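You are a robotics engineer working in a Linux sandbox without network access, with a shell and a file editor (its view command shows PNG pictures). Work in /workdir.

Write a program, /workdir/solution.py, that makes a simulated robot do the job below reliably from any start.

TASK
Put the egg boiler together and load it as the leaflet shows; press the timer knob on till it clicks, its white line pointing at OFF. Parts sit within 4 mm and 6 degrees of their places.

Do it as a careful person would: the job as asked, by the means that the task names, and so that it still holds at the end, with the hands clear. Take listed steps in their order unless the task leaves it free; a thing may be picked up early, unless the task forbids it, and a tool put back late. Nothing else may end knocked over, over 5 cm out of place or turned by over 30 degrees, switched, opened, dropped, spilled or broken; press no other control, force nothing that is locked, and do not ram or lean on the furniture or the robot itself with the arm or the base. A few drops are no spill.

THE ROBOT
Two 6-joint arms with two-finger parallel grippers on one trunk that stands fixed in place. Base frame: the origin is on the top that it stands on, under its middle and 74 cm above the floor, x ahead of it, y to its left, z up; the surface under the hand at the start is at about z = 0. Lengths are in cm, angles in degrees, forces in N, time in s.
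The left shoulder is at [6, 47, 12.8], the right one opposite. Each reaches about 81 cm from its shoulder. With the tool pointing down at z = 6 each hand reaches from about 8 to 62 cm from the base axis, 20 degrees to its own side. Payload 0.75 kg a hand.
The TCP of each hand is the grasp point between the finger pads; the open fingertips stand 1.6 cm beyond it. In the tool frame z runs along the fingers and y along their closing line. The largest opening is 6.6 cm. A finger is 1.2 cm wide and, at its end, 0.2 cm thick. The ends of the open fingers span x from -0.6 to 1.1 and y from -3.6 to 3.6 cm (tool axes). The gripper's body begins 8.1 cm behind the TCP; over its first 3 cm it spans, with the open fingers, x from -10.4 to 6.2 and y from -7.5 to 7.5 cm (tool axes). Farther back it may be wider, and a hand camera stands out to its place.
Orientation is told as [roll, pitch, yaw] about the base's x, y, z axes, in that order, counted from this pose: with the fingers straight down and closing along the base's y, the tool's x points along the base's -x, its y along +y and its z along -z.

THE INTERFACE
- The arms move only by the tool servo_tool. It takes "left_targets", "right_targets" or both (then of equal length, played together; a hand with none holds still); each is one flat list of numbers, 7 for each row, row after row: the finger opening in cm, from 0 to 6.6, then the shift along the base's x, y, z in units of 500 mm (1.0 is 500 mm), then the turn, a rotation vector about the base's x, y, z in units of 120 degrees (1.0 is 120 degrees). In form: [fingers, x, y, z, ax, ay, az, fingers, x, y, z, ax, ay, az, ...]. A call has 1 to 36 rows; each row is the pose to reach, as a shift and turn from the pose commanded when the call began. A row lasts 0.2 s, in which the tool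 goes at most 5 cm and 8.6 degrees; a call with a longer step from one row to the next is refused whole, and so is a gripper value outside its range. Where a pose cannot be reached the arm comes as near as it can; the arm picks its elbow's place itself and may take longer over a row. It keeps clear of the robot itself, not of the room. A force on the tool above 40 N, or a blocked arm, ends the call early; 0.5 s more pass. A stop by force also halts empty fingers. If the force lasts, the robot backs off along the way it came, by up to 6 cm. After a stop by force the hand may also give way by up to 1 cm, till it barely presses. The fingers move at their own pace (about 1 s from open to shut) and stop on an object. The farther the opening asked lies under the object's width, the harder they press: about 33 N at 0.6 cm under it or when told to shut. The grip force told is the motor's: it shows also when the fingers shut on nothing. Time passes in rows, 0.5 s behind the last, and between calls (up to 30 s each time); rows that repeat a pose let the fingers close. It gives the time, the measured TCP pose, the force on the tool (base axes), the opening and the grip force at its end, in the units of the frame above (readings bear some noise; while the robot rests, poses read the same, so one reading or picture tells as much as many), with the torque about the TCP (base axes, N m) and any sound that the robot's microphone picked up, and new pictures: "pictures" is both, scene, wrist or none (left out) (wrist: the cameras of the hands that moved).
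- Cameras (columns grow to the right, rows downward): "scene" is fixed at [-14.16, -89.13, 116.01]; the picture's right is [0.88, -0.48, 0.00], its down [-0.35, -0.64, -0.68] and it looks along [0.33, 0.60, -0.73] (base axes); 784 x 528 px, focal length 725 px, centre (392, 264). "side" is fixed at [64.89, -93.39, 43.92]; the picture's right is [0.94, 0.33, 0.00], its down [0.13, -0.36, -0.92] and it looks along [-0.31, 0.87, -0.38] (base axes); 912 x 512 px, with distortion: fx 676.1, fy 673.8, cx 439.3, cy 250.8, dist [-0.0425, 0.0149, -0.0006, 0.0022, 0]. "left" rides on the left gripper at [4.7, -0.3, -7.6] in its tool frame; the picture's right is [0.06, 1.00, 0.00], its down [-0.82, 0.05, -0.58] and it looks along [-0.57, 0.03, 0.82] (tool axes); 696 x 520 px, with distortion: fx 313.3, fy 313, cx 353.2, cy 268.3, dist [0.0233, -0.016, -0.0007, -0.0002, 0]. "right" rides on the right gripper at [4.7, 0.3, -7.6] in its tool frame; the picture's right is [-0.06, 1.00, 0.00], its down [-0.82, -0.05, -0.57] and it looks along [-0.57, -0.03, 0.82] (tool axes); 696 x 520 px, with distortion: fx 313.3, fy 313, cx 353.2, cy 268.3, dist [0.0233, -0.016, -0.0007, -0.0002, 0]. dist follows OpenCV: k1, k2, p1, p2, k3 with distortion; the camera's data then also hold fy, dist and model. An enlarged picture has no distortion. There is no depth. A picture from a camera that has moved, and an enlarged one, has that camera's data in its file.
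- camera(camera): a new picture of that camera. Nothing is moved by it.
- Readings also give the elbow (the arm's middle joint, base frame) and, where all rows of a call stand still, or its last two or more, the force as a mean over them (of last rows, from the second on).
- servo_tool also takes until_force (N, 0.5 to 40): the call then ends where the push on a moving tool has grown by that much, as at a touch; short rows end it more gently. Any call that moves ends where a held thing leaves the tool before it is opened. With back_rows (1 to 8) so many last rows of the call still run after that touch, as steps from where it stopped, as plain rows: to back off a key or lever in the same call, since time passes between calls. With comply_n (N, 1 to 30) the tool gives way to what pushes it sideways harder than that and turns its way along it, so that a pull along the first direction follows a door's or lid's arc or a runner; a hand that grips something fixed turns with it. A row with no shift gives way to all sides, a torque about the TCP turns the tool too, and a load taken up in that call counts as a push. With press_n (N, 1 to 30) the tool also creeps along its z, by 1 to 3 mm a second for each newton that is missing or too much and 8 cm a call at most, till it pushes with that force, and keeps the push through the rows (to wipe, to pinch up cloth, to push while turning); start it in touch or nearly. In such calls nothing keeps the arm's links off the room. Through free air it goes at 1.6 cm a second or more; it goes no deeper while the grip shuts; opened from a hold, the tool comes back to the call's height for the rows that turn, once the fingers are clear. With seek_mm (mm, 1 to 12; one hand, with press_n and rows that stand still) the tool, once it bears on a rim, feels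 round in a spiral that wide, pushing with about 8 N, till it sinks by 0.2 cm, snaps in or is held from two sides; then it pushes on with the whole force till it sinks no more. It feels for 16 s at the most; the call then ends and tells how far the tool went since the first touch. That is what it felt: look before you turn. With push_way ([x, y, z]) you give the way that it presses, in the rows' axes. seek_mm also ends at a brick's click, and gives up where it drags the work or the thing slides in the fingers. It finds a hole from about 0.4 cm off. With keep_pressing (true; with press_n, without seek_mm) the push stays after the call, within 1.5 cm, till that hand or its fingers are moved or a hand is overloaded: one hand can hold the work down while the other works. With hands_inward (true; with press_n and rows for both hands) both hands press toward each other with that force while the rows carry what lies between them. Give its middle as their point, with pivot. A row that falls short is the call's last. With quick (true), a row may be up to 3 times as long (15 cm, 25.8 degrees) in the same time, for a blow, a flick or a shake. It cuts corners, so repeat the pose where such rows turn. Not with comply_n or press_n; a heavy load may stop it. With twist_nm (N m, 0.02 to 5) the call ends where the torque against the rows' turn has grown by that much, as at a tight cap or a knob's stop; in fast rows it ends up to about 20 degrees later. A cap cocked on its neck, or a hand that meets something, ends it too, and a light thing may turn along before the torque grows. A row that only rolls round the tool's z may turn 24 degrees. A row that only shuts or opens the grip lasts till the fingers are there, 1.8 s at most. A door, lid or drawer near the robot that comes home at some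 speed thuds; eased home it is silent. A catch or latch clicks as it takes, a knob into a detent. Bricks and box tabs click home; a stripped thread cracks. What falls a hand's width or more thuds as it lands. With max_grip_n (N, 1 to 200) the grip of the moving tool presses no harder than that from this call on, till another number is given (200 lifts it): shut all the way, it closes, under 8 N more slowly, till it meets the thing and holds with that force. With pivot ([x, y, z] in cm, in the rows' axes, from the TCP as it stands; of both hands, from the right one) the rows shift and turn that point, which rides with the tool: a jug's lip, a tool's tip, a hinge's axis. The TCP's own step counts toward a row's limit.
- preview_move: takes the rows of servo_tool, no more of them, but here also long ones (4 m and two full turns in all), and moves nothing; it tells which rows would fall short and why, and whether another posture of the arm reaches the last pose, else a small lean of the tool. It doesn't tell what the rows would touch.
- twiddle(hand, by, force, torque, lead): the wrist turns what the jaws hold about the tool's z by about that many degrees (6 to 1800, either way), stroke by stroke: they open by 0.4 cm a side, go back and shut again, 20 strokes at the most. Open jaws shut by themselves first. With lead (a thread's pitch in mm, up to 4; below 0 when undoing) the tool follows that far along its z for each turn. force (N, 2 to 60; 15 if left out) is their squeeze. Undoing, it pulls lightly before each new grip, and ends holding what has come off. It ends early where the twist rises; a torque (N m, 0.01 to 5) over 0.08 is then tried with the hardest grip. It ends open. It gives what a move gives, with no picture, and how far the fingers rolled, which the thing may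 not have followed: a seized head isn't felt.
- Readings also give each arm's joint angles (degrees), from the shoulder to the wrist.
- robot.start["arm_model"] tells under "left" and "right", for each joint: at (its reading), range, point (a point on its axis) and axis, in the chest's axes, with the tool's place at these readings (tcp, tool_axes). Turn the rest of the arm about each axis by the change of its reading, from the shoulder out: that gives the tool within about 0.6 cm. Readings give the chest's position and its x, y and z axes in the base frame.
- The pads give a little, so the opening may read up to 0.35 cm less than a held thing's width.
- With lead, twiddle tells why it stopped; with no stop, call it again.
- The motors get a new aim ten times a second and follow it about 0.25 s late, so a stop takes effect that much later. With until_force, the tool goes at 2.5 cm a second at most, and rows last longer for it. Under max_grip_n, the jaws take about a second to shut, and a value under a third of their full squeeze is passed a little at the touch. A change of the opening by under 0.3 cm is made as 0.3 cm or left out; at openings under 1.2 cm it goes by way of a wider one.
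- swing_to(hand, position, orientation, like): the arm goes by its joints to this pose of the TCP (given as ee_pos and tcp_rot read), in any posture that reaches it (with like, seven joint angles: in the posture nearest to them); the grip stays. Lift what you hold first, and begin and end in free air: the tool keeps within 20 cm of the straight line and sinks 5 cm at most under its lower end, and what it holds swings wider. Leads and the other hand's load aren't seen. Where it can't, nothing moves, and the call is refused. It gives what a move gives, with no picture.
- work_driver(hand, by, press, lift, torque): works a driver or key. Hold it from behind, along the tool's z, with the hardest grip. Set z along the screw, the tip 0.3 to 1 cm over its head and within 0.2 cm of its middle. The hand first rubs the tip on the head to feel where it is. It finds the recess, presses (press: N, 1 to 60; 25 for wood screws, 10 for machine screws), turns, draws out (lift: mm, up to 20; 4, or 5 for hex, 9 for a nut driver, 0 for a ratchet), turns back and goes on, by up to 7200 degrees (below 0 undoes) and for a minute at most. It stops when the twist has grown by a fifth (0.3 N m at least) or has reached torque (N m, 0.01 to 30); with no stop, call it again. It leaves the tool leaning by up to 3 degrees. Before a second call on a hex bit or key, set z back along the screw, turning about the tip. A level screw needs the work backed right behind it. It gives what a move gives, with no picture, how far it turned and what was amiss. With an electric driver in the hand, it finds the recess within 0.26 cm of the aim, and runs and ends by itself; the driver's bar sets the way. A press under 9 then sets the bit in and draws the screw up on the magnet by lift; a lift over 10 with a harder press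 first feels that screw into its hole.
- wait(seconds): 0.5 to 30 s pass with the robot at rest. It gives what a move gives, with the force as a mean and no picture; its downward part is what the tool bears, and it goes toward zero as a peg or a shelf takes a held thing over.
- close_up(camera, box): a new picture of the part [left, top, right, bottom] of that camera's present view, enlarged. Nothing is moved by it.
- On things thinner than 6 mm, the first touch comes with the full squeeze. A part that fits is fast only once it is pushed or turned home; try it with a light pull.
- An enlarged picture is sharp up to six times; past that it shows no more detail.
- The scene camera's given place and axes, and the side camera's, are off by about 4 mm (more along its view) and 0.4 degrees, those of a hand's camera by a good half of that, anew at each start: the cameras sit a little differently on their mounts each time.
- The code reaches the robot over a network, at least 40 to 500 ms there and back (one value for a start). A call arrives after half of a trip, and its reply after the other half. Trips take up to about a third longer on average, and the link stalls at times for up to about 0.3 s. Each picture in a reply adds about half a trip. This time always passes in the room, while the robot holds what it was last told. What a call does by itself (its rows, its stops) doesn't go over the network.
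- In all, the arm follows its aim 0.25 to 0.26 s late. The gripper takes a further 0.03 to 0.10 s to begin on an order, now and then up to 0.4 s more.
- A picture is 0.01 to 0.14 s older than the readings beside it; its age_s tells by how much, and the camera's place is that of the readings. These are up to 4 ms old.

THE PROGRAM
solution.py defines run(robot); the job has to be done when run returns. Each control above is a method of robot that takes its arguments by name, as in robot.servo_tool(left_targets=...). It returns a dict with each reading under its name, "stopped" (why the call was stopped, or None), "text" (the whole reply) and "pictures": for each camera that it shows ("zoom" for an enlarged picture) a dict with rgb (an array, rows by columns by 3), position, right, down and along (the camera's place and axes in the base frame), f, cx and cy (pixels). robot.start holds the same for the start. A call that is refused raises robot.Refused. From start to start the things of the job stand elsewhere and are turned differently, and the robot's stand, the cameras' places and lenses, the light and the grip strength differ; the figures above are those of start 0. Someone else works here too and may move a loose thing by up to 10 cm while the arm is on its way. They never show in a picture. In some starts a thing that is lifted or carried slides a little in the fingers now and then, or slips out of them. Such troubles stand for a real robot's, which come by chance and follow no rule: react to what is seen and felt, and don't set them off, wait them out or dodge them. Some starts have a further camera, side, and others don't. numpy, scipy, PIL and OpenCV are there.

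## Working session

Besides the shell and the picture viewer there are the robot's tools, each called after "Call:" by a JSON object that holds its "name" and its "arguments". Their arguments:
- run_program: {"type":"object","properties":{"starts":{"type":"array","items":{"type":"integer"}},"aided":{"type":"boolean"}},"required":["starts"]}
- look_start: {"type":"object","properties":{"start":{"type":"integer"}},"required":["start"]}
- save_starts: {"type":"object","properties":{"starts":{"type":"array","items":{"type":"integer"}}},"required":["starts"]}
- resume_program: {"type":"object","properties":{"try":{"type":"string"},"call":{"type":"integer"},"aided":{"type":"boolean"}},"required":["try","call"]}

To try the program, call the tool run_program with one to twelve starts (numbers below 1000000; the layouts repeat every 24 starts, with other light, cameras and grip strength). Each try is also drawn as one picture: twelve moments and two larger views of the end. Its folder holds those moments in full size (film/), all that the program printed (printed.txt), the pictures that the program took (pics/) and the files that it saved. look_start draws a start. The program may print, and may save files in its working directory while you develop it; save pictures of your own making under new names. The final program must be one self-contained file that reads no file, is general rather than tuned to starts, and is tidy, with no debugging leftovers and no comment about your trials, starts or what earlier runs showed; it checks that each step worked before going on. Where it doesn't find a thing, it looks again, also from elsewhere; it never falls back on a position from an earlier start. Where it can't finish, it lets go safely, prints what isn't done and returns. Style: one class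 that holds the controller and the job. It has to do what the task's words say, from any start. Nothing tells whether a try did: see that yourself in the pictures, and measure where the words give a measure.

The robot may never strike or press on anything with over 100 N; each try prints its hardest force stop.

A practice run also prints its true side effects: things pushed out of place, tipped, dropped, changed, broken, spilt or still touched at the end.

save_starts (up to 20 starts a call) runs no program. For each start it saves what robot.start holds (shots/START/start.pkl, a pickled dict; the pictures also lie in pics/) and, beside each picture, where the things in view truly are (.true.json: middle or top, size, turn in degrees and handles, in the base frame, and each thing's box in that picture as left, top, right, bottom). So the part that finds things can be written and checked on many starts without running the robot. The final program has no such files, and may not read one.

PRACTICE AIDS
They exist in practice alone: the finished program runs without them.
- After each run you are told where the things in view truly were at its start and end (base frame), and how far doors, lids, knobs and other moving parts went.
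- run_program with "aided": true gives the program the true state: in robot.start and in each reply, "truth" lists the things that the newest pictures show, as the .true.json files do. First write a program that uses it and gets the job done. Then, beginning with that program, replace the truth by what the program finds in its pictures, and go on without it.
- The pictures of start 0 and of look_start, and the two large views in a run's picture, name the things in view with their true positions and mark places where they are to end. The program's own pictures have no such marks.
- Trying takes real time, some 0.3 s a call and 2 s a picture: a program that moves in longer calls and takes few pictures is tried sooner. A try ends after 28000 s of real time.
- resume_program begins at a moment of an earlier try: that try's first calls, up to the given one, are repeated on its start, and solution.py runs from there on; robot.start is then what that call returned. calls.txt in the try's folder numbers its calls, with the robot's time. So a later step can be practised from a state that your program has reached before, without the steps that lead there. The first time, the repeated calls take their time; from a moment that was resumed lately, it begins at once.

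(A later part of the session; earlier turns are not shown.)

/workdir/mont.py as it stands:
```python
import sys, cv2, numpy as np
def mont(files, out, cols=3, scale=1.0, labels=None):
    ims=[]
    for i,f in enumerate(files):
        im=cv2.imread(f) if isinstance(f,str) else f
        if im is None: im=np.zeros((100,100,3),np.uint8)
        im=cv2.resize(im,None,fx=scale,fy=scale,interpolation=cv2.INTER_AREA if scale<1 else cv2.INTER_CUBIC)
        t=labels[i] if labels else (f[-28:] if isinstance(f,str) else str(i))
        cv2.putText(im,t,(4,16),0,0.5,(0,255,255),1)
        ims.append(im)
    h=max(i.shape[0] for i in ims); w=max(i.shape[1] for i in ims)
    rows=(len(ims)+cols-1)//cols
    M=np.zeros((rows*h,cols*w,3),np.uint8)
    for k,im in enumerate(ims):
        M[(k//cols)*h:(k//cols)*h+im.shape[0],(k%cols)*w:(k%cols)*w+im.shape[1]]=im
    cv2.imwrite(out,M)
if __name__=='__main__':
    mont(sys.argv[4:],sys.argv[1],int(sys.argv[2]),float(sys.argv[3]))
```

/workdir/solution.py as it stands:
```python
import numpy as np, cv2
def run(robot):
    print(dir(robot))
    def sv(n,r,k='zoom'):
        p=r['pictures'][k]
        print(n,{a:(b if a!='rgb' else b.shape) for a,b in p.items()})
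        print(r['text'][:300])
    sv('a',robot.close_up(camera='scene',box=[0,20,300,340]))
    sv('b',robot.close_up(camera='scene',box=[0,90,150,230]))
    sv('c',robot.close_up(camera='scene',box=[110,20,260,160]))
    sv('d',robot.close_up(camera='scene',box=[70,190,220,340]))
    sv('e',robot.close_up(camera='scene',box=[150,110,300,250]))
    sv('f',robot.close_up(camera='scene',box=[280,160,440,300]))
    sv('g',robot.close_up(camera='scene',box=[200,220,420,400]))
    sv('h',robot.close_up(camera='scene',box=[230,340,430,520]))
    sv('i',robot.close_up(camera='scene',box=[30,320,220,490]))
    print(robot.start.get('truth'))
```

Call:
{"name": "run_program", "arguments": {"starts": [1], "aided": true}}

```text
start 1: the program ran to its end; ended at 1 s after 9 calls; force stops 0; side effects: none; picture: runs/003_start1/film.png
truly, at the start (base frame, cm): egg boiler base middle [37.0, 0.0, 3.9], turned -90.0 degrees; water dish middle [27.8, -35.3, 1.6], turned 160.0 degrees; red egg rack middle [30.6, 19.9, 3.4], turned -94.0 degrees; white egg middle [18.9, 42.4, 2.9], turned -30.0 degrees; white egg middle [31.9, 40.4, 4.3], turned -90.0 degrees; white egg middle [17.6, 16.5, 2.9], turned -104.0 degrees; white egg middle [31.9, 33.6, 4.3], turned -90.0 degrees; steam ring middle [51.5, 41.7, 4.0], turned -95.0 degrees; white cup rack middle [29.3, -19.8, 3.1], turned -90.0 degrees; poaching cup middle [43.5, 21.0, 2.2], turned -90.0 degrees; poaching cup middle [50.0, 15.5, 2.2], turned -90.0 degrees; boiler lid middle [51.2, -31.7, 5.0], turned 97.0 degrees; timer knob middle [51.3, 3.4, 0.9], turned 2.0 degrees; red napkin middle [30.8, -57.2, 2.1], its own corners [[31.3, -55.2, 0.1], [40.4, -59.6, 0.2], [37.1, -49.0, 0.1], [20.7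, -53.4, 0.1]], 33% lying open; green drying board middle [37.5, -28.0, 0.4], turned -90.0 degrees; green drying board middle [37.5, 28.0, 1.2], turned -90.0 degrees
truly, at the end (base frame, cm): egg boiler base middle [37.0, 0.0, 3.9], turned -90.0 degrees; water dish middle [27.8, -35.3, 1.6], turned 160.0 degrees; red egg rack middle [30.6, 19.9, 3.4], turned -94.0 degrees; white egg middle [18.9, 42.4, 2.9], turned -30.0 degrees; white egg middle [31.9, 40.4, 4.3], turned -90.0 degrees; white egg middle [17.6, 16.5, 2.9], turned -104.0 degrees; white egg middle [31.9, 33.6, 4.3], turned -90.0 degrees; steam ring middle [51.5, 41.7, 4.0], turned -95.0 degrees; white cup rack middle [29.3, -19.8, 3.1], turned -90.0 degrees; poaching cup middle [43.5, 21.0, 2.2], turned -90.0 degrees; poaching cup middle [50.0, 15.5, 2.2], turned -90.0 degrees; boiler lid middle [51.2, -31.7, 5.0], turned 97.0 degrees; timer knob middle [51.3, 3.4, 0.9], turned 2.0 degrees; red napkin middle [30.8, -57.2, 2.1], its own corners [[31.3, -55.2, 0.1], [40.4, -59.6, 0.2], [37.1, -49.0, 0.1], [20.7, -53.4, 0.1]], 33% lying open; green drying board middle [37.5, -28.0, 0.4], turned -90.0 degrees; green drying board middle [37.5, 28.0, 1.2], turned -90.0 degrees
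([-0.9499, -0.3124,  0.    ]), 'down': array([-0.1944,  0.5913, -0.7827]), 'along': array([ 0.2445, -0.7435, -0.6224]), 'f': 2252.8, 'cx': 1217.5, 'cy': -173.9, 'age_s': 0.109, 'rgb': (528, 784, 3)}
3.11 times; it has an f, cx and cy of its own
[{'name': 'egg boiler base', 'centre': [37.0, 0.0, 3.9], 'size': [16.7, 21.7, 7.8], 'yaw': -90.0, 'tilt': 0, 'foot_top_z': [0.0, 7.8]}, {'name': 'water dish', 'centre': [27.8, -35.3, 1.6], 'size': [9.2, 9.2, 1.6], 'yaw': 160.0, 'tilt': 0, 'foot_top_z': [0.8, 2.4]}, {'name': 'red egg rack', 'centre': [30.6, 19.9, 3.4], 'size': [14.4, 14.4, 5.2], 'yaw': -94.0, 'tilt': 0, 'foot_top_z': [0.8, 6.0]}, {'name': 'white egg', 'centre': [18.9, 42.4, 2.9], 'size': [4.3, 4.3, 5.7], 'yaw': -30.0, 'tilt': 0, 'foot_top_z': [0.0, 5.7]}, {'name': 'white egg', 'centre': [31.9, 40.4, 4.3], 'size': [4.3, 4.3, 5.7], 'yaw': -90.0, 'tilt': 0, 'foot_top_z': [1.4, 7.1]}, {'name': 'white egg', 'centre': [17.6, 16.5, 2.9], 'size': [4.3, 4.3, 5.7], 'yaw': -104.0, 'tilt': 0, 'foot_top_z': [0.0, 5.7]}, {'name': 'white egg', 'centre': [31.9, 33.6, 4.3], 'size': [4.3, 4.3, 5.7], 'yaw': -90.0, 'tilt': 0, 'foot_top_z': [1.4, 7.1]}, {'name': 'steam ring', 'centre': [51.5, 41.7, 4.0], 'size': [16.3, 16.3, 6.8], 'yaw': -95.0, 'tilt': 4, 'foot_top_z': [-0.2, 8.2]}, {'name': 'white cup rack', 'centre': [29.3, -19.8, 3.1], 'size': [14.4, 14.4, 4.6], 'yaw': -90.0, 'tilt': 0, 'foot_top_z': [0.8, 5.4]}, {'name': 'poaching cup', 'centre': [43.5, 21.0, 2.2], 'size': [5.6, 5.6, 2.8], 'yaw': -90.0, 'tilt': 0, 'foot_top_z': [0.8, 3.6]}, {'name': 'poaching cup', 'centre': [50.0, 15.5, 2.2], 'size': [5.6, 5.6, 2.8], 'yaw': -90.0, 'tilt': 0, 'foot_top_z': [0.8, 3.6]}, {'name': 'boiler lid', 'centre': [51.2, -31.7, 5.0], 'size': [16.3, 16.3, 8.4], 'yaw': 97.0, 'tilt': 0, 'foot_top_z':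 [0.8, 9.2]}, {'name': 'timer knob', 'centre': [51.3, 3.4, 0.9], 'size': [2.8, 2.8, 1.8], 'yaw': 2.0, 'tilt': 0, 'foot_top_z': [0.0, 1.8]}, {'name': 'red napkin', 'centre': [30.8, -57.2, 2.1], 'corners': [[22.1, -61.8, 0.3], [37.7, -64.2, 0.4], [37.1, -49.0, 0.1], [19.1, -52.4, 0.9]], 'top_z': 6.1, 'own_corners': [[31.3, -55.2, 0.1], [40.4, -59.6, 0.2], [37.1, -49.0, 0.1], [20.7, -53.4, 0.1]], 'lies_open': 0.33}, {'name': 'green drying board', 'centre': [37.5, -28.0, 0.4], 'size': [33.0, 33.0, 0.8], 'yaw': -90.0, 'tilt': 0, 'foot_top_z': [0.0, 0.8]}, {'name': 'green drying board', 'centre': [37.5, 28.0, 1.2], 'size': [33.0, 33.0, 2.4], 'yaw': -90.0, 'tilt': 0, 'foot_top_z': [0.0, 2.4]}]
```

```bash
cd /workdir; ls -R runs/003_start1; cat runs/003_start1/calls.txt; python3 mont.py view/a.png 2 1 $(ls runs/003_start1/pics/*zoom*.png | sed -n 2,5p);  python3 mont.py view/b.png 2 1 $(ls runs/003_start1/pics/*zoom*.png | sed -n 6,9p)
```

```text
runs/003_start1:
calls.txt
film
film.png
pics
printed.txt
solution.py

runs/003_start1/film:
00_0s.png
01_0s.png
02_0s.png
03_0s.png
04_0s.png
05_0s.png
06_1s.png
07_1s.png
08_1s.png
09_1s.png
10_1s.png
11_1s.png

runs/003_start1/pics:
000_left.json
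000_left.png
000_right.json
000_right.png
000_scene.json
000_scene.png
000_side.json
000_side.png
001_zoom.json
001_zoom.png
002_zoom.json
002_zoom.png
003_zoom.json
003_zoom.png
004_zoom.json
004_zoom.png
005_zoom.json
005_zoom.png
006_zoom.json
006_zoom.png
007_zoom.json
007_zoom.png
008_zoom.json
008_zoom.png
009_zoom.json
009_zoom.png
1 0.1 s close_up
2 0.2 s close_up
3 0.3 s close_up
4 0.4 s close_up
5 0.5 s close_up
6 0.6 s close_up
7 0.7 s close_up
8 0.8 s close_up
9 0.9 s close_up
```

View /workdir/view/a.png

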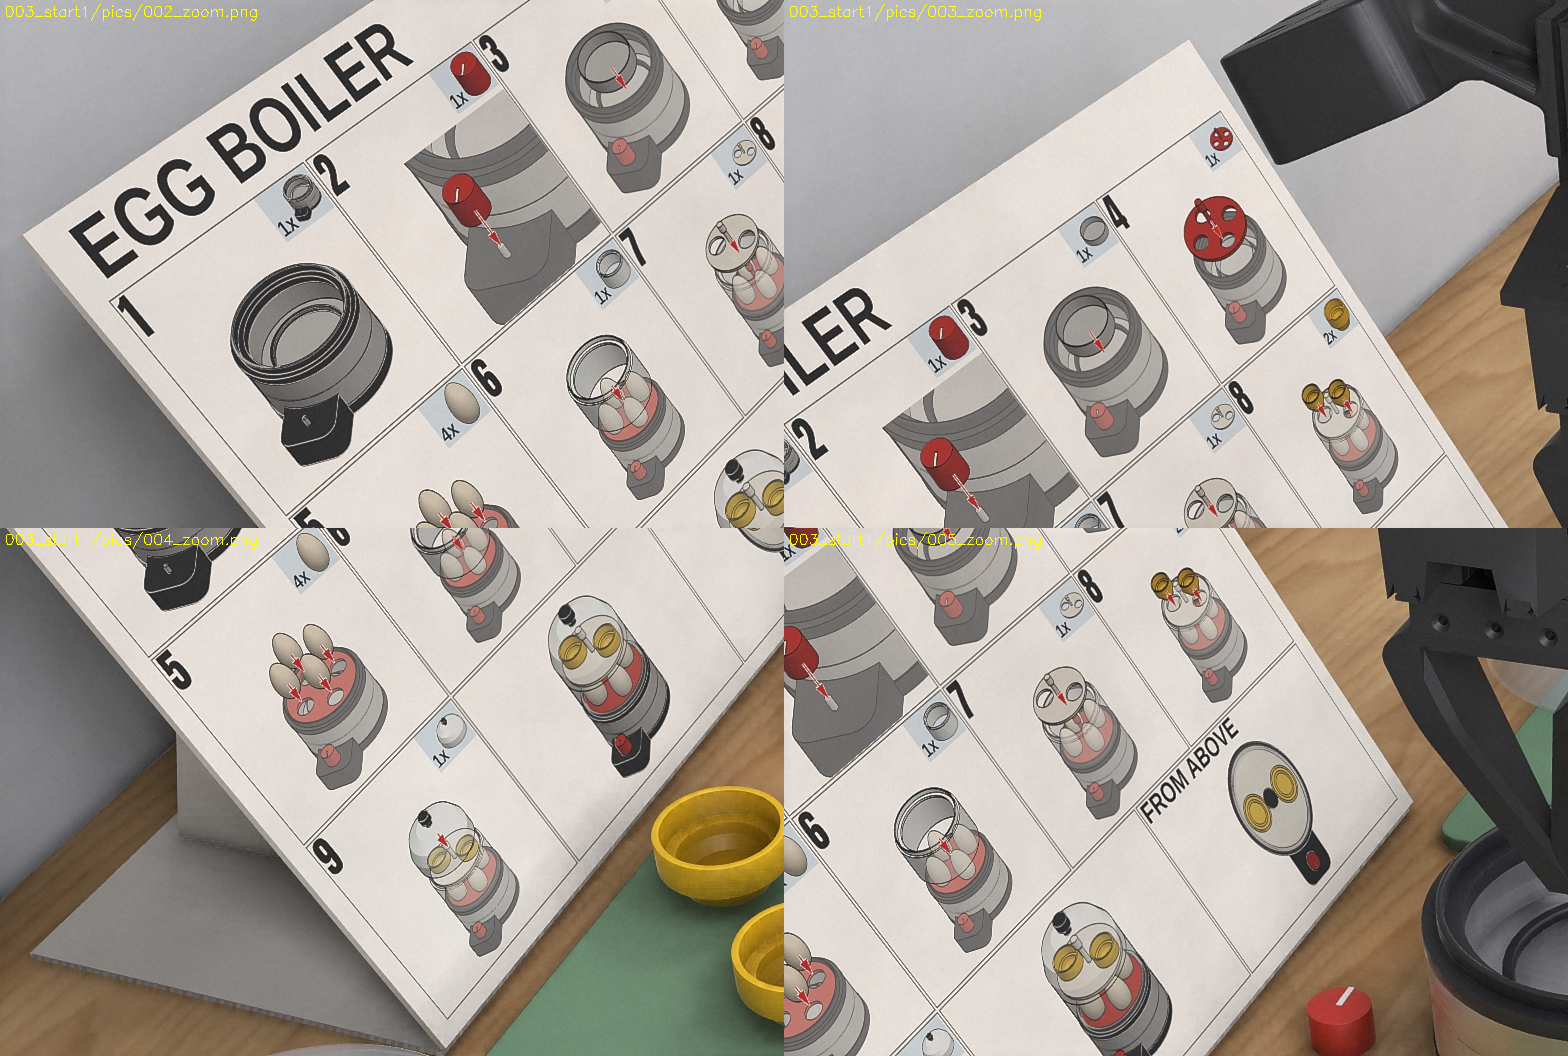

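View /workdir/view/b.png

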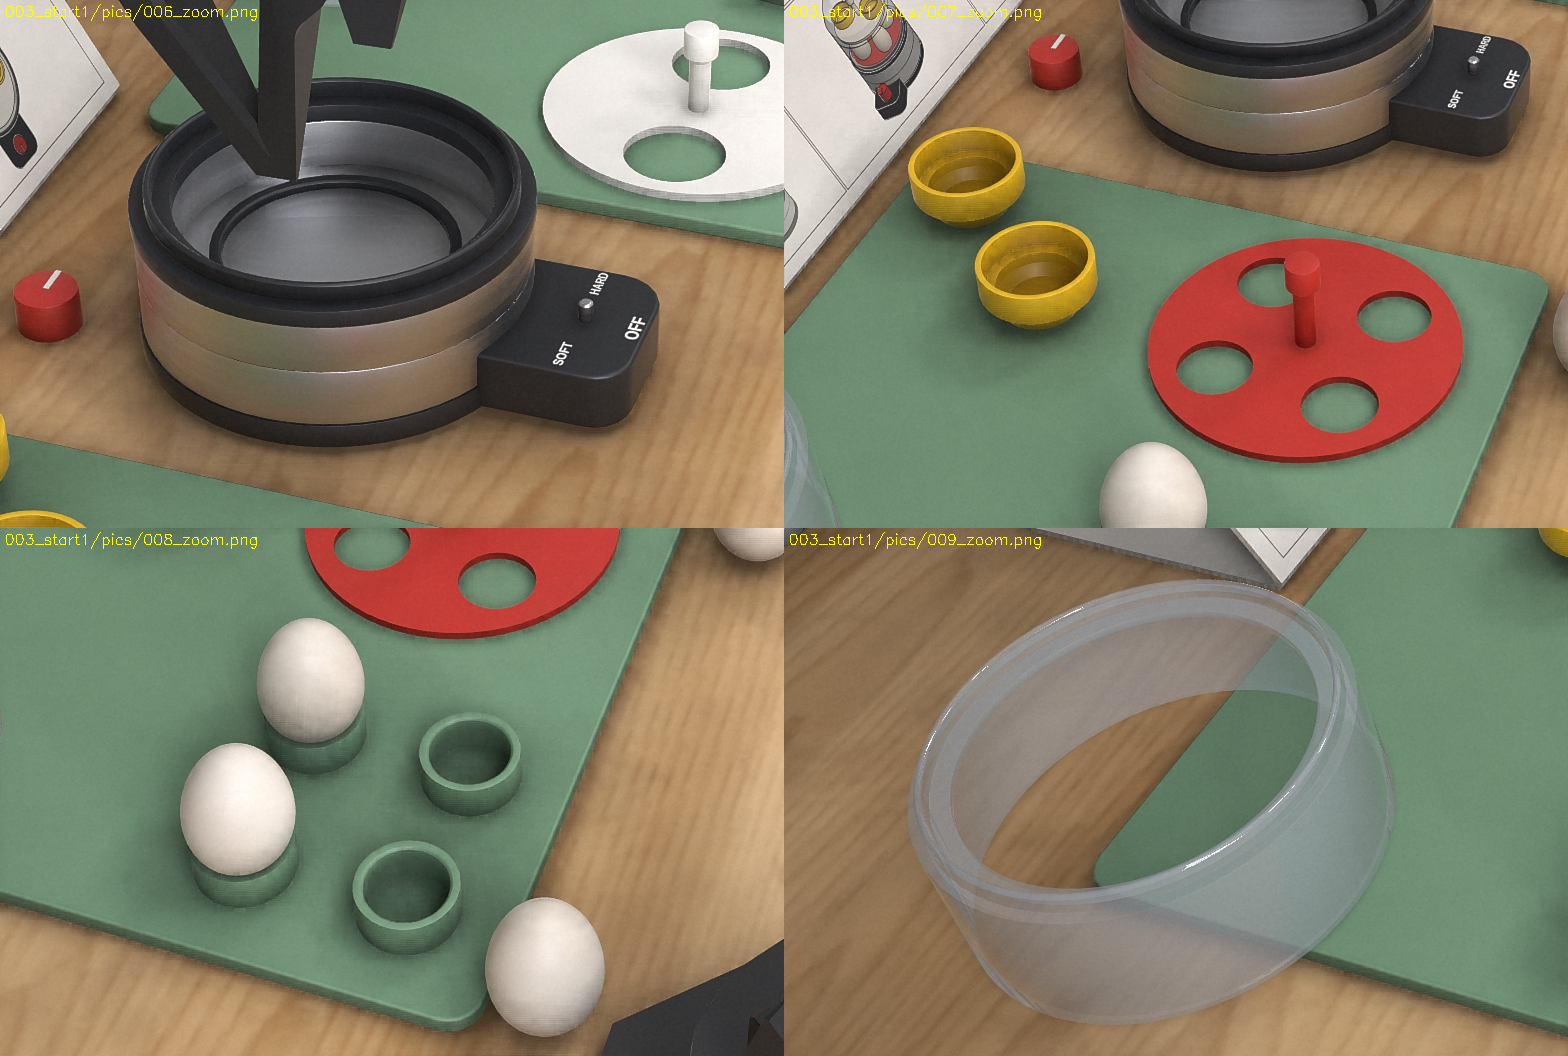

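View /workdir/runs/003_start1/film.png

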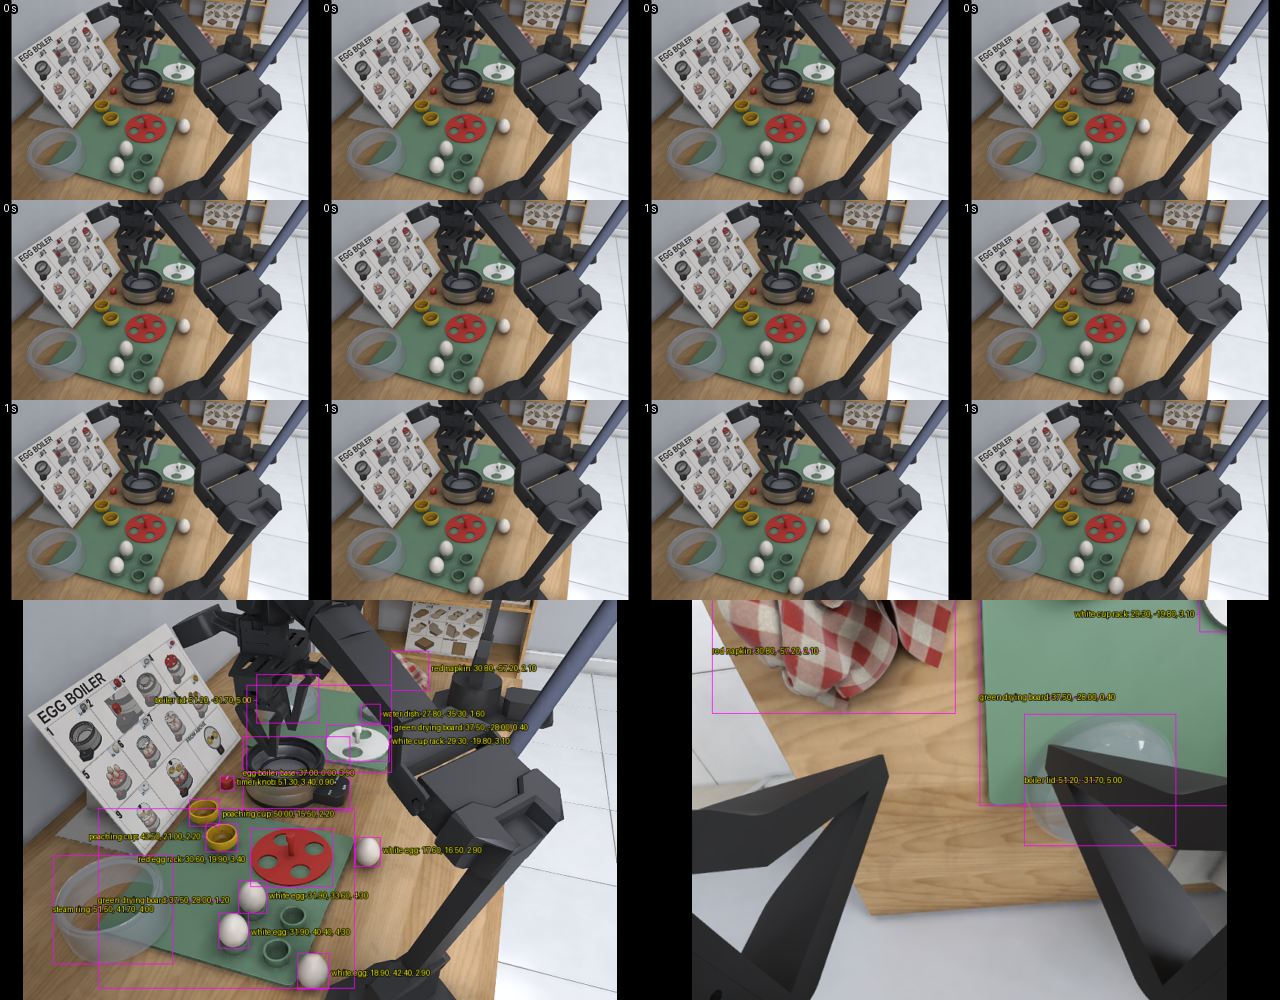

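```bash
cd /workdir
cat > exp1.py <<'E'
import numpy as np, cv2, pickle, os, sys
from scipy.spatial.transform import Rotation as Rot
DOWN=np.diag([-1.,1,-1])
def rotv(v): return Rot.from_rotvec(v).as_matrix()
def logv(R): return Rot.from_matrix(R).as_rotvec()
def tool(yaw,tilt=0): return Rot.from_euler('z',yaw,degrees=True).as_matrix()@Rot.from_euler('y',-tilt,degrees=True).as_matrix()@DOWN
class H:
    def __init__(s,robot):
        s.r=robot; s.last=robot.start; s.log=[]; s.cmd={h:s.pose(h) for h in('left','right')}; s.g={'left':6.6,'right':6.6}
        s.keep('start',robot.start)
    def keep(s,tag,r):
        d={k:v for k,v in r.items() if k!='pictures'}; d['tag']=tag; d['pictures']=r.get('pictures',{}); d['cmd']={h:s.cmd[h] for h in s.cmd}
        s.log.append(d)
    def pose(s,h): return np.array(s.last[h+'_ee_pos']),Rot.from_euler('xyz',s.last[h+'_tcp_rot'],degrees=True).as_matrix()@DOWN
    def go(s,h,p,R=None,step=2.5,hold=2,pics=None,tag='',g=None,**kw):
        p0,R0=s.cmd[h]; p=np.array(p,float); R=R0 if R is None else R
        if g is not None: s.g[h]=g
        w=logv(R@R0.T); n=int(max(1,np.ceil(np.linalg.norm(p-p0)/step),np.ceil(np.degrees(np.linalg.norm(w))/7)))
        rows=[]
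        for i in list(range(1,n+1))+[n]*hold: rows+=[s.g[h],*((p-p0)*i/n/50),*(np.degrees(w)*i/n/120)]
        if pics: kw['pictures']=pics
        r=s.r.servo_tool(**{h+'_targets':[float(x) for x in rows]},**kw); s.last=r; s.cmd[h]=(p,R); s.keep(tag,r)
        q,Q=s.pose(h)
        print(tag,h,'t%.1f'%r['clock'],'err',np.round(q-p,2),np.round(np.degrees(logv(Q@R.T)),1),'F',r[h+'_force'],r['stopped'],r[h+'_joint angles'])
        return r
    def zoom(s,cam,box,tag=''):
        r=s.r.close_up(camera=cam,box=[int(b) for b in box]); s.keep(tag,r); return r
    def save(s): pickle.dump(s.log,open('log.pkl','wb'))
E
cat exp1.py > solution.py; cat >> solution.py <<'E'
def run(robot):
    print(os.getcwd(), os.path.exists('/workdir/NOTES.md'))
    s=H(robot)
    r=s.go('right',[25,-30,25],tool(30,0),tag='park'); print(r['text'])
    s.go('left',[25,25,22],tool(-40,0),tag='a')
    for i in range(6): s.go('left',[25+0.1*(i+1),25,22],tag='x+')
    for i in range(10): s.go('left',[25.6-0.1*(i+1),25,22],tag='x-')
    for i in range(8): s.go('left',[24.6,25,22-0.1*(i+1)],tag='z-')
    for i in range(12): s.go('left',[24.6,25,21.2+0.1*(i+1)],tag='z+')
    for p,y,t in [([25,25,22],-40,0),([25,25,22],0,0),([25,25,22],40,0),([25,25,22],-90,0),([25,25,22],-130,0),([25,25,22],-40,-20),([25,25,22],-40,20),
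                  ([30,12,22],-50,0),([30,12,22],-50,-15),([30,12,22],0,0),([30,12,22],-100,0),([35,5,18],-50,10),([40,20,22],-30,0),([40,35,22],-10,0),([22,35,22],-30,0),([22,35,30],-30,-20)]:
        s.go('left',p,tool(y,t),pics='wrist',tag='L')
    s.go('left',[25,35,25],tool(-30,0))
    for p,y,t in [([25,-25,22],40,0),([25,-25,22],0,0),([25,-25,22],-40,0),([25,-25,22],90,0),([25,-25,22],130,0),([25,-25,22],40,-20),([25,-25,22],40,20),
                  ([30,-12,22],50,0),([30,-12,22],50,-15),([30,-12,22],0,0),([30,-12,22],100,0),([35,-5,18],50,10),([40,-20,22],30,0),([40,-35,22],10,0),([22,-35,22],30,0),([22,-35,30],30,-20)]:
        s.go('right',p,tool(y,t),pics='wrist',tag='R')
    r=robot.camera(camera='scene'); s.keep('scene',r); print(r.keys(), r['text'])
    r=robot.preview_move(right_targets=[6.6,0.4,0.8,0,0,0,0]); print(r)
    s.save()
E
```

```text
(no output)
```

Call:
{"name": "run_program", "arguments": {"starts": [0], "aided": true}}

```text
start 0: the program ran to its end; ended at 132 s after 73 calls; force stops 0; side effects: none; picture: runs/004_start0/film.png
truly, at the start (base frame, cm): egg boiler base middle [37.0, 0.0, 3.9], turned -90.0 degrees; water dish middle [26.2, -39.7, 1.6], turned 11.0 degrees; red egg rack middle [29.3, 19.5, 3.4], turned -90.0 degrees; white egg middle [19.3, 47.0, 2.1], turned -174.0 degrees; white egg middle [31.9, 40.4, 4.3], turned -90.0 degrees; white egg middle [17.3, 30.6, 2.2], turned 89.0 degrees; white egg middle [31.9, 33.6, 4.3], turned -90.0 degrees; steam ring middle [50.9, 42.9, 4.0], turned -137.0 degrees; white cup rack middle [27.4, -19.5, 3.1], turned -90.0 degrees; poaching cup middle [43.5, 21.0, 2.2], turned -90.0 degrees; poaching cup middle [45.2, 13.2, 2.2], turned 102.0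 degrees; boiler lid middle [50.6, -36.0, 5.0], turned 55.0 degrees; timer knob middle [40.7, -12.2, 1.7], turned -37.0 degrees; green drying board middle [37.5, 28.0, 1.2], turned -90.0 degrees; green drying board middle [35.7, -27.7, 0.4], turned -90.0 degrees; egg boiler leaflet middle [66.6, -1.6, 13.3], turned -90.0 degrees
truly, at the end (base frame, cm): egg boiler base middle [37.0, 0.0, 3.9], turned -90.0 degrees; water dish middle [26.2, -39.7, 1.6], turned 11.0 degrees; red egg rack middle [29.3, 19.5, 3.4], turned -90.0 degrees; white egg middle [19.3, 47.0, 2.1], turned -174.0 degrees; white egg middle [31.9, 40.4, 4.3], turned -90.0 degrees; white egg middle [17.3, 30.6, 2.2], turned 89.0 degrees; white egg middle [31.9, 33.6, 4.3], turned -90.0 degrees; steam ring middle [50.9, 42.9, 4.0], turned -137.0 degrees; white cup rack middle [27.4, -19.5, 3.1], turned -90.0 degrees; poaching cup middle [43.5, 21.0, 2.2], turned -90.0 degrees; poaching cup middle [45.2, 13.2, 2.2], turned 102.0 degrees; boiler lid middle [50.6, -36.0, 5.0], turned 55.0 degrees; timer knob middle [40.7, -12.2, 1.7], turned -37.0 degrees; green drying board middle [37.5, 28.0, 1.2], turned -90.0 degrees; green drying board middle [35.7, -27.7, 0.4], turned -90.0 degrees; red napkin middle [30.8, -57.2, 2.1], its own corners [[31.3, -55.2, 0.1], [40.4, -59.6, 0.2], [37.1, -49.0, 0.1], [20.7, -53.4, 0.1]], 33% lying open
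 reaches the last pose from here)', 'right hand would fall short': 'row 1 (row 1: joint 5 at its end (1 is at the shoulder); short by 28.6 cm and 0.0 degrees; no clear posture reaches the last pose from here)', 'truth': [{'name': 'egg boiler base', 'centre': [37.0, 0.0, 3.9], 'size': [16.7, 21.7, 7.8], 'yaw': -90.0, 'tilt': 0, 'foot_top_z': [0.0, 7.8]}, {'name': 'water dish', 'centre': [26.2, -39.7, 1.6], 'size': [9.2, 9.2, 1.6], 'yaw': 11.0, 'tilt': 0, 'foot_top_z': [0.8, 2.4]}, {'name': 'red egg rack', 'centre': [29.3, 19.5, 3.4], 'size': [14.4, 14.4, 5.2], 'yaw': -90.0, 'tilt': 0, 'foot_top_z': [0.8, 6.0]}, {'name': 'white egg', 'centre': [19.3, 47.0, 2.1], 'size': [4.3, 4.3, 5.7], 'yaw': -174.0, 'tilt': 101, 'foot_top_z': [-1.1, 5.3]}, {'name': 'white egg', 'centre': [31.9, 40.4, 4.3], 'size': [4.3, 4.3, 5.7], 'yaw': -90.0, 'tilt': 0, 'foot_top_z': [1.4, 7.1]}, {'name': 'white egg', 'centre': [17.3, 30.6, 2.2], 'size': [4.3, 4.3, 5.7], 'yaw': 89.0, 'tilt': 90, 'foot_top_z': [-0.5, 4.8]}, {'name': 'white egg', 'centre': [31.9, 33.6, 4.3], 'size': [4.3, 4.3, 5.7], 'yaw': -90.0, 'tilt': 0, 'foot_top_z': [1.4, 7.1]}, {'name': 'steam ring', 'centre': [50.9, 42.9, 4.0], 'size': [16.3, 16.3, 6.8], 'yaw': -137.0, 'tilt': 4, 'foot_top_z': [-0.1, 8.0]}, {'name': 'white cup rack', 'centre': [27.4, -19.5, 3.1], 'size': [14.4, 14.4, 4.6], 'yaw': -90.0, 'tilt': 0, 'foot_top_z': [0.8, 5.4]}, {'name': 'poaching cup', 'centre': [43.5, 21.0, 2.2], 'size': [5.6, 5.6, 2.8], 'yaw': -90.0, 'tilt': 0, 'foot_top_z': [0.8, 3.6]}, {'name': 'poaching cup', 'centre': [45.2, 13.2, 2.2], 'size': [5.6, 5.6, 2.8], 'yaw': 102.0, 'tilt': 0, 'foot_top_z': [0.8, 3.6]}, {'name': 'boiler lid', 'centre': [50.6, -36.0, 5.0], 'size': [16.3, 16.3, 8.4], 'yaw': 55.0, 'tilt': 0, 'foot_top_z': [0.8, 9.2]}, {'name':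 'timer knob', 'centre': [40.7, -12.2, 1.7], 'size': [2.8, 2.8, 1.8], 'yaw': -37.0, 'tilt': 0, 'foot_top_z': [0.8, 2.6]}, {'name': 'green drying board', 'centre': [37.5, 28.0, 1.2], 'size': [33.0, 33.0, 2.4], 'yaw': -90.0, 'tilt': 0, 'foot_top_z': [0.0, 2.4]}, {'name': 'green drying board', 'centre': [35.7, -27.7, 0.4], 'size': [33.0, 33.0, 0.8], 'yaw': -90.0, 'tilt': 0, 'foot_top_z': [0.0, 0.8]}, {'name': 'red napkin', 'centre': [30.8, -57.2, 2.1], 'corners': [[22.1, -61.8, 0.3], [37.7, -64.2, 0.4], [37.1, -49.0, 0.1], [19.1, -52.4, 0.9]], 'top_z': 6.1, 'own_corners': [[31.3, -55.2, 0.1], [40.4, -59.6, 0.2], [37.1, -49.0, 0.1], [20.7, -53.4, 0.1]], 'lies_open': 0.33}], 'pictures': {}}
```

```bash
cd /workdir; ls runs; ls runs/*start0; cut -c1-200 runs/*start0/printed.txt
```

```text
003_start1
004_start0
calls.txt
film
film.png
log.pkl
pics
printed.txt
solution.py
/workdir/runs/004_start0 True
park right t3.4 err [0.06 0.12 0.81] [ 0.9  0.4 -0.3] F [4.2, 5.7, 3.7] None [41.2, -19.4, 0.0, 104.3, 1.0, 94.9, 11.6]
clock: 3.4
left_ee_pos: [30.8, 35.68, 27.84]
left_tcp_rot: [0.5, 0.9, -0.1]
left_force: [0.0, -0.1, 0.4]
left_mean force: [0.9, -0.9, 0.17]
left_moment: [0.0, -0.12, -0.03]
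left_gripper_width: 6.59
left_finger_force: 0.0
left_joint angles: [24.6, -15.1, 0.0, 96.4, -0.1, 99.7, 24.5]
left_elbow: [4.1, 47.89, 43.32]
right_ee_pos: [25.06, -29.88, 25.81]
right_tcp_rot: [1.0, -0.1, 29.7]
right_force: [4.2, 5.7, 3.7]
right_mean force: [4.41, 5.18, 4.24]
right_moment: [0.06, -0.17, -0.12]
right_gripper_width: 6.59
right_finger_force: 0.0
right_joint angles: [41.2, -19.4, 0.0, 104.3, 1.0, 94.9, 11.6]
right_elbow: [2.71, -49.91, 43.1]
right joints allow a turn about the tool's z of: [160.0, -180.0]
chest position: [0.0, 0.0, 12.8]
chest axes: [[1.0, 0.0, 0.0], [0.0, 1.0, 0.0], [0.0, 0.0, 1.0]]
a left t5.6 err [0.01 0.05 0.26] [-0.5 -0.1  0.6] F [0.0, 0.4, 3.0] None [48.9, -13.3, 0.0, 105.5, 0.2, 87.4, 9.5]
x+ left t6.7 err [-0.08  0.03  0.15] [-0.4  0.   0.5] F [-0.6, 0.9, 2.7] None [48.9, -13.1, 0.0, 105.5, 0.2, 87.3, 9.4]
x+ left t7.9 err [-0.18  0.03  0.14] [-0.4  0.   0.3] F [-1.8, 1.1, 1.6] None [48.9, -13.1, 0.0, 105.5, 0.2, 87.3, 9.2]
x+ left t9.1 err [-0.24  0.02  0.09] [-0.3  0.1 -0. ] F [-3.1, 0.7, 0.9] None [48.9, -13.0, 0.0, 105.5, 0.2, 87.3, 8.9]
x+ left t10.3 err [-0.32  0.03  0.07] [-0.2  0.1 -0. ] F [-3.0, 2.0, 0.2] None [48.8, -12.9, 0.0, 105.5, 0.2, 87.3, 8.8]
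x+ left t11.4 err [-0.34  0.05 -0.05] [-0.1  0.2  0.1] F [-4.3, 3.1, -2.6] None [48.7, -12.7, 0.0, 105.5, 0.2, 87.3, 8.7]
x+ left t12.6 err [-0.32  0.11 -0.07] [-0.1  0.2  0.1] F [-5.9, 3.6, -4.1] None [48.5, -12.6, 0.0, 105.5, 0.2, 87.3, 8.5]
x- left t13.8 err [-0.21  0.1  -0.06] [-0.1  0.2  0.1] F [-3.5, 2.7, -3.7] None [48.5, -12.6, 0.0, 105.4, 0.2, 87.3, 8.5]
x- left t14.9 err [-0.1   0.1  -0.06] [-0.1  0.2  0.1] F [-1.1, 0.9, 0.7] None [48.5, -12.6, 0.0, 105.4, 0.2, 87.3, 8.5]
x- left t16.1 err [-0.01  0.11 -0.05] [-0.1  0.2  0.1] F [0.2, -0.8, -1.5] None [48.5, -12.6, 0.0, 105.4, 0.2, 87.3, 8.5]
x- left t17.3 err [ 0.09  0.11 -0.06] [-0.1  0.2  0.1] F [4.1, -3.1, 2.7] None [48.5, -12.6, 0.0, 105.4, 0.2, 87.3, 8.5]
x- left t18.5 err [ 0.11  0.04 -0.07] [-0.1  0.2  0. ] F [4.6, -2.9, 1.1] None [48.7, -12.6, 0.0, 105.5, 0.2, 87.4, 8.6]
x- left t19.6 err [ 0.1   0.01 -0.07] [-0.   0.3  0. ] F [5.5, -4.5, 1.6] None [48.9, -12.7, 0.0, 105.5, 0.2, 87.4, 8.8]
x- left t20.8 err [ 0.12  0.04 -0.07] [-0.   0.3  0. ] F [5.9, -5.2, 1.6] None [48.9, -12.8, 0.0, 105.7, 0.2, 87.4, 8.9]
x- left t22.0 err [ 0.09 -0.01 -0.08] [-0.   0.3  0. ] F [6.1, -4.5, 2.1] None [49.2, -12.9, 0.0, 105.7, 0.2, 87.4, 9.2]
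x- left t23.2 err [ 0.18  0.   -0.08] [-0.   0.3  0. ] F [5.4, -5.2, 2.3] None [49.2, -12.9, 0.0, 105.8, 0.2, 87.4, 9.2]
x- left t24.3 err [ 0.2   0.02 -0.06] [-0.   0.3  0. ] F [5.3, -3.8, 2.7] None [49.3, -13.1, 0.0, 105.9, 0.2, 87.4, 9.3]
z- left t25.5 err [ 0.14  0.07 -0.07] [0.  0.4 0. ] F [6.0, -4.4, 2.9] None [49.3, -13.1, 0.0, 106.1, 0.2, 87.3, 9.3]
z- left t26.7 err [ 0.09  0.04 -0.04] [-0.   0.3  0. ] F [4.6, -4.0, 3.6] None [49.5, -13.2, 0.0, 106.3, 0.2, 87.1, 9.5]
z- left t27.9 err [ 0.1  -0.01  0.01] [-0.1  0.2  0. ] F [4.5, -3.5, 3.4] None [49.5, -13.2, 0.0, 106.4, 0.2, 86.8, 9.5]
z- left t29.0 err [ 0.11 -0.03  0.08] [-0.2  0.1  0. ] F [4.4, -3.5, 4.4] None [49.5, -13.2, 0.0, 106.5, 0.2, 86.7, 9.5]
z- left t30.2 err [ 0.08  0.01 -0.01] [-0.1  0.2  0.1] F [4.0, -3.0, 1.6] None [49.5, -13.2, 0.0, 106.9, 0.2, 86.5, 9.5]
z- left t31.4 err [ 0.1  -0.01  0.06] [-0.2  0.1  0.1] F [3.9, -3.4, 3.7] None [49.5, -13.2, 0.0, 106.9, 0.2, 86.3, 9.5]
z- left t32.5 err [ 0.1  -0.01  0.06] [-0.2  0.1  0.1] F [4.2, -2.2, 2.7] None [49.5, -13.2, 0.0, 107.1, 0.2, 86.0, 9.5]
z- left t33.7 err [ 0.06  0.04 -0.02] [-0.1  0.2  0.1] F [4.0, -2.7, 1.7] None [49.5, -13.2, 0.0, 107.5, 0.2, 85.9, 9.5]
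z+ left t34.9 err [ 0.05  0.05 -0.12] [-0.1  0.2  0.1] F [3.4, -1.3, 1.0] None [49.5, -13.3, 0.0, 107.5, 0.2, 85.9, 9.5]
z+ left t36.1 err [ 0.    0.1  -0.22] [0.1 0.3 0. ] F [2.8, -0.6, -0.6] None [49.6, -13.3, 0.0, 107.5, 0.2, 86.1, 9.5]
z+ left t37.2 err [-0.04  0.15 -0.3 ] [0.2 0.4 0. ] F [0.6, 0.8, -2.9] None [49.6, -13.3, 0.0, 107.5, 0.2, 86.3, 9.5]
z+ left t38.4 err [-0.04  0.14 -0.39] [0.2 0.4 0. ] F [1.6, 0.4, -3.3] None [49.6, -13.3, 0.0, 107.5, 0.2, 86.3, 9.5]
z+ left t39.6 err [-0.1   0.17 -0.43] [0.3 0.5 0. ] F [-0.9, 1.6, -5.0] None [49.6, -13.3, 0.0, 107.3, 0.2, 86.5, 9.6]
z+ left t40.8 err [-0.09  0.2  -0.38] [0.4 0.6 0. ] F [0.1, 1.6, -5.7] None [49.6, -13.3, 0.0, 107.1, 0.2, 86.9, 9.6]
z+ left t41.9 err [-0.13  0.21 -0.44] [0.5 0.6 0. ] F [-0.4, 0.2, -4.6] None [49.6, -13.3, 0.0, 107.0, 0.2, 87.1, 9.6]
z+ left t43.1 err [-0.1   0.19 -0.37] [0.3 0.5 0. ] F [0.0, 0.6, -4.2] None [49.6, -13.3, 0.0, 106.7, 0.2, 87.3, 9.6]
z+ left t44.3 err [-0.11  0.2  -0.45] [0.4 0.6 0. ] F [0.6, 1.5, -4.4] None [49.6, -13.3, 0.0, 106.7, 0.2, 87.4, 9.6]
z+ left t45.4 err [-0.11  0.22 -0.45] [0.4 0.6 0. ] F [-0.6, 0.3, -4.8] None [49.6, -13.3, 0.0, 106.5, 0.2, 87.6, 9.6]
z+ left t46.6 err [-0.14  0.2  -0.48] [0.4 0.6 0. ] F [0.6, 0.6, -4.2] None [49.6, -13.4, 0.0, 106.3, 0.2, 87.8, 9.6]
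z+ left t47.8 err [-0.1   0.16 -0.4 ] [0.3 0.5 0. ] F [-0.1, 1.1, -4.3] None [49.6, -13.4, 0.0, 106.0, 0.2, 87.9, 9.6]
L left t49.0 err [-0.24  0.09  0.  ] [-0.2  0.1  0.1] F [-3.2, 2.0, -0.4] None [49.3, -13.4, 0.0, 106.0, 0.2, 87.3, 9.3]
L left t51.2 err [-0.06  0.19 -0.03] [ 0.2 -0.4 -0.4] F [-0.8, 1.7, -0.7] None [49.4, -13.3, 0.0, 106.0, -0.4, 87.2, 49.0]
L left t53.4 err [-0.16  0.22 -0.07] [ 1.  -0.4 -0.4] F [-3.4, 5.3, -4.4] None [49.7, -13.0, 0.0, 105.9, -0.8, 87.7, 89.3]
L left t58.2 err [-0.28  0.12 -0.12] [0.2 1.  0.1] F [-3.8, 3.3, -3.3] None [49.0, -12.9, 0.0, 105.8, 0.6, 87.9, -41.0]
L left t60.4 err [-0.23  0.17 -0.12] [0.5 1.7 0.1] F [-4.6, 3.4, -3.5] None [48.6, -12.5, 0.0, 105.4, 0.9, 88.5, -81.3]
L left t64.2 err [-0.2   0.12 -0.06] [-0.1  0.2 -0.3] F [-4.9, 6.0, -3.2] None [47.5, -0.4, 0.0, 94.5, 2.8, 105.8, 7.4]
L left t66.4 err [ 0.02  0.02 -0.02] [ 0.   0.5 -0. ] F [3.8, -5.0, 3.1] None [51.6, -25.3, 0.0, 118.5, -3.9, 67.7, 12.4]
L left t68.6 err [-0.11  0.21 -0.29] [0.1 0.5 0.5] F [-6.9, 7.9, -4.5] None [55.3, 12.6, 0.0, 75.7, 0.4, 92.2, 5.8]
L left t70.3 err [-0.19 -0.03 -0.26] [ 0.2  0.1 -0. ] F [-7.8, 10.5, -4.5] None [55.2, 24.3, 0.0, 59.4, 1.4, 111.6, 5.5]
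L left t72.9 err [ 0.26 -0.04 -0.82] [1.1 0.4 0.1] F [7.7, -10.6, 3.6] None [55.4, 14.0, 0.0, 74.7, -0.3, 92.5, 55.5]
L left t76.9 err [-0.16  0.   -0.61] [0.8 1.4 0. ] F [-1.8, 0.2, -1.7] None [55.4, 13.6, 0.0, 74.9, 0.6, 92.9, -44.6]
L left t79.5 err [-0.06  0.35 -0.59] [ 0.6  0.7 -0.3] F [-6.3, 10.4, -3.1] None [55.4, 23.8, 0.0, 67.5, -0.6, 79.6, 5.1]
L left t81.9 err [ 0.03 -0.17 -1.03] [ 0.4  1.1 -0.3] F [7.3, -5.1, 1.6] None [38.5, 15.9, 0.0, 72.3, 0.4, 92.9, 8.1]
L left t84.1 err [ 0.19 -0.13 -0.45] [0.  0.8 0.2] F [8.9, -3.6, 2.3] None [19.4, 1.1, 0.0, 91.1, 0.2, 88.5, 9.5]
L left t86.7 err [0.07 0.07 0.18] [-0.3  0.1  0.2] F [6.5, -1.7, 3.6] None [36.3, -30.3, 0.0, 119.4, 0.3, 90.8, 6.5]
L left t88.5 err [-0.11 -0.05  0.06] [-0.3 -0.2  0.3] F [-4.8, 1.6, -5.2] None [35.1, -16.6, 0.0, 95.8, 2.4, 120.4, 6.2]
 left t90.2 err [ 0.   -0.16  0.19] [-0.4  0.2 -0. ] F [4.6, -3.9, 4.5] None [32.2, -25.1, 0.0, 110.0, 0.5, 95.2, 2.2]
R right t91.7 err [-0.06 -0.31  0.9 ] [ 1.   0.6 -0.3] F [0.1, -0.8, 1.6] None [48.1, -13.7, 0.0, 104.7, 1.1, 88.7, 8.4]
R right t94.0 err [ 0.03 -0.12  0.83] [ 0.7 -0.4  0.2] F [4.4, 2.9, 4.0] None [48.9, -13.6, 0.0, 104.7, 0.2, 88.1, 48.6]
R right t96.2 err [-0.02 -0.2   0.77] [-0.2 -1.  -0.1] F [0.4, -1.2, 0.7] None [49.5, -13.6, 0.0, 104.8, -0.9, 88.3, 89.6]
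R right t101.0 err [-0.29 -0.28  0.58] [-0.1  2.  -0. ] F [-4.3, -3.1, -2.5] None [48.3, -12.8, 0.0, 104.4, 1.4, 89.8, -41.8]
R right t103.2 err [-0.19 -0.38  0.56] [-1.2  2.4 -0.4] F [-5.4, -6.0, -6.1] None [48.3, -12.1, 0.0, 103.8, 0.9, 90.8, -81.4]
R right t107.0 err [-0.34 -0.27  0.61] [0.7 1.  0.2] F [-5.9, -6.8, -5.8] None [46.9, -0.9, 0.0, 93.9, 3.6, 107.0, 6.9]
R right t109.2 err [ 0.03 -0.17  0.79] [0.5 0.8 0.5] F [5.5, 3.9, 4.6] None [50.7, -25.8, 0.0, 117.4, -2.8, 69.0, 10.9]
R right t111.5 err [ 0.02 -0.45  0.32] [ 0.3  1.  -0.5] F [-6.4, -10.5, -6.6] None [54.7, 12.3, 0.0, 75.0, 1.0, 93.1, 5.2]
R right t113.1 err [-0.21 -0.13  0.32] [0.2 1.  0.1] F [-8.7, -12.2, -6.6] None [54.7, 24.3, 0.0, 58.3, 2.3, 112.9, 5.1]
R right t115.7 err [ 0.15 -0.02  0.01] [0.  0.2 0. ] F [9.3, 10.7, 4.4] None [55.3, 13.0, 0.0, 74.5, 0.2, 92.6, 55.3]
R right t119.7 err [-0.35 -0.17  0.32] [-0.5  2.1 -0. ] F [-7.5, -8.7, -4.8] None [55.1, 13.3, 0.0, 73.5, 1.5, 94.8, -44.8]
R right t122.3 err [-0.12 -0.52  0.16] [0.  1.3 0.3] F [-8.8, -12.1, -4.5] None [55.1, 23.3, 0.0, 67.0, 0.3, 80.5, 4.8]
R right t124.7 err [ 0.02  0.21 -0.03] [0.6 0.9 0.5] F [9.4, 7.2, 1.1] None [38.2, 15.5, 0.0, 71.1, 1.0, 93.9, 7.7]
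R right t126.9 err [0.   0.06 0.31] [0.7 0.6 0.2] F [9.3, 4.0, 3.7] None [19.0, 0.5, 0.0, 90.4, 0.9, 89.5, 8.7]
R right t129.6 err [ 0.09 -0.26  0.99] [1.  0.5 0. ] F [5.6, 2.0, 3.5] None [35.0, -30.6, 0.0, 118.1, 1.1, 92.3, 5.0]
R right t131.4 err [-0.18 -0.12  0.72] [ 0.9  0.7 -0.1] F [-6.0, -3.7, -7.4] None [34.3, -16.4, 0.0, 94.5, 3.0, 121.9, 5.3]
dict_keys(['stopped', 'text', 'taken', 'truth', 'pictures']) taken
{'stopped': None, 'text': 'right hand would fall short: row 1 (row 1: joint 5 at its end (1 is at the shoulder); short by 28.6 cm and 0.0 degrees; no clear posture reaches the last pose from here)', '
```

```bash
cd /workdir; ls runs/004_start0/pics | head -12; python3 mont.py view/a.png 4 0.62 $(ls runs/004_start0/pics/*left.png | sed -n '2p;4p;7p;9p;10p;13p;14p;15p') $(ls runs/004_start0/pics/*right.png | sed -n '2p;7p;9p;14p')
```

```text
000_left.json
000_left.png
000_right.json
000_right.png
000_scene.json
000_scene.png
000_side.json
000_side.png
047_left.json
047_left.png
048_left.json
048_left.png
```

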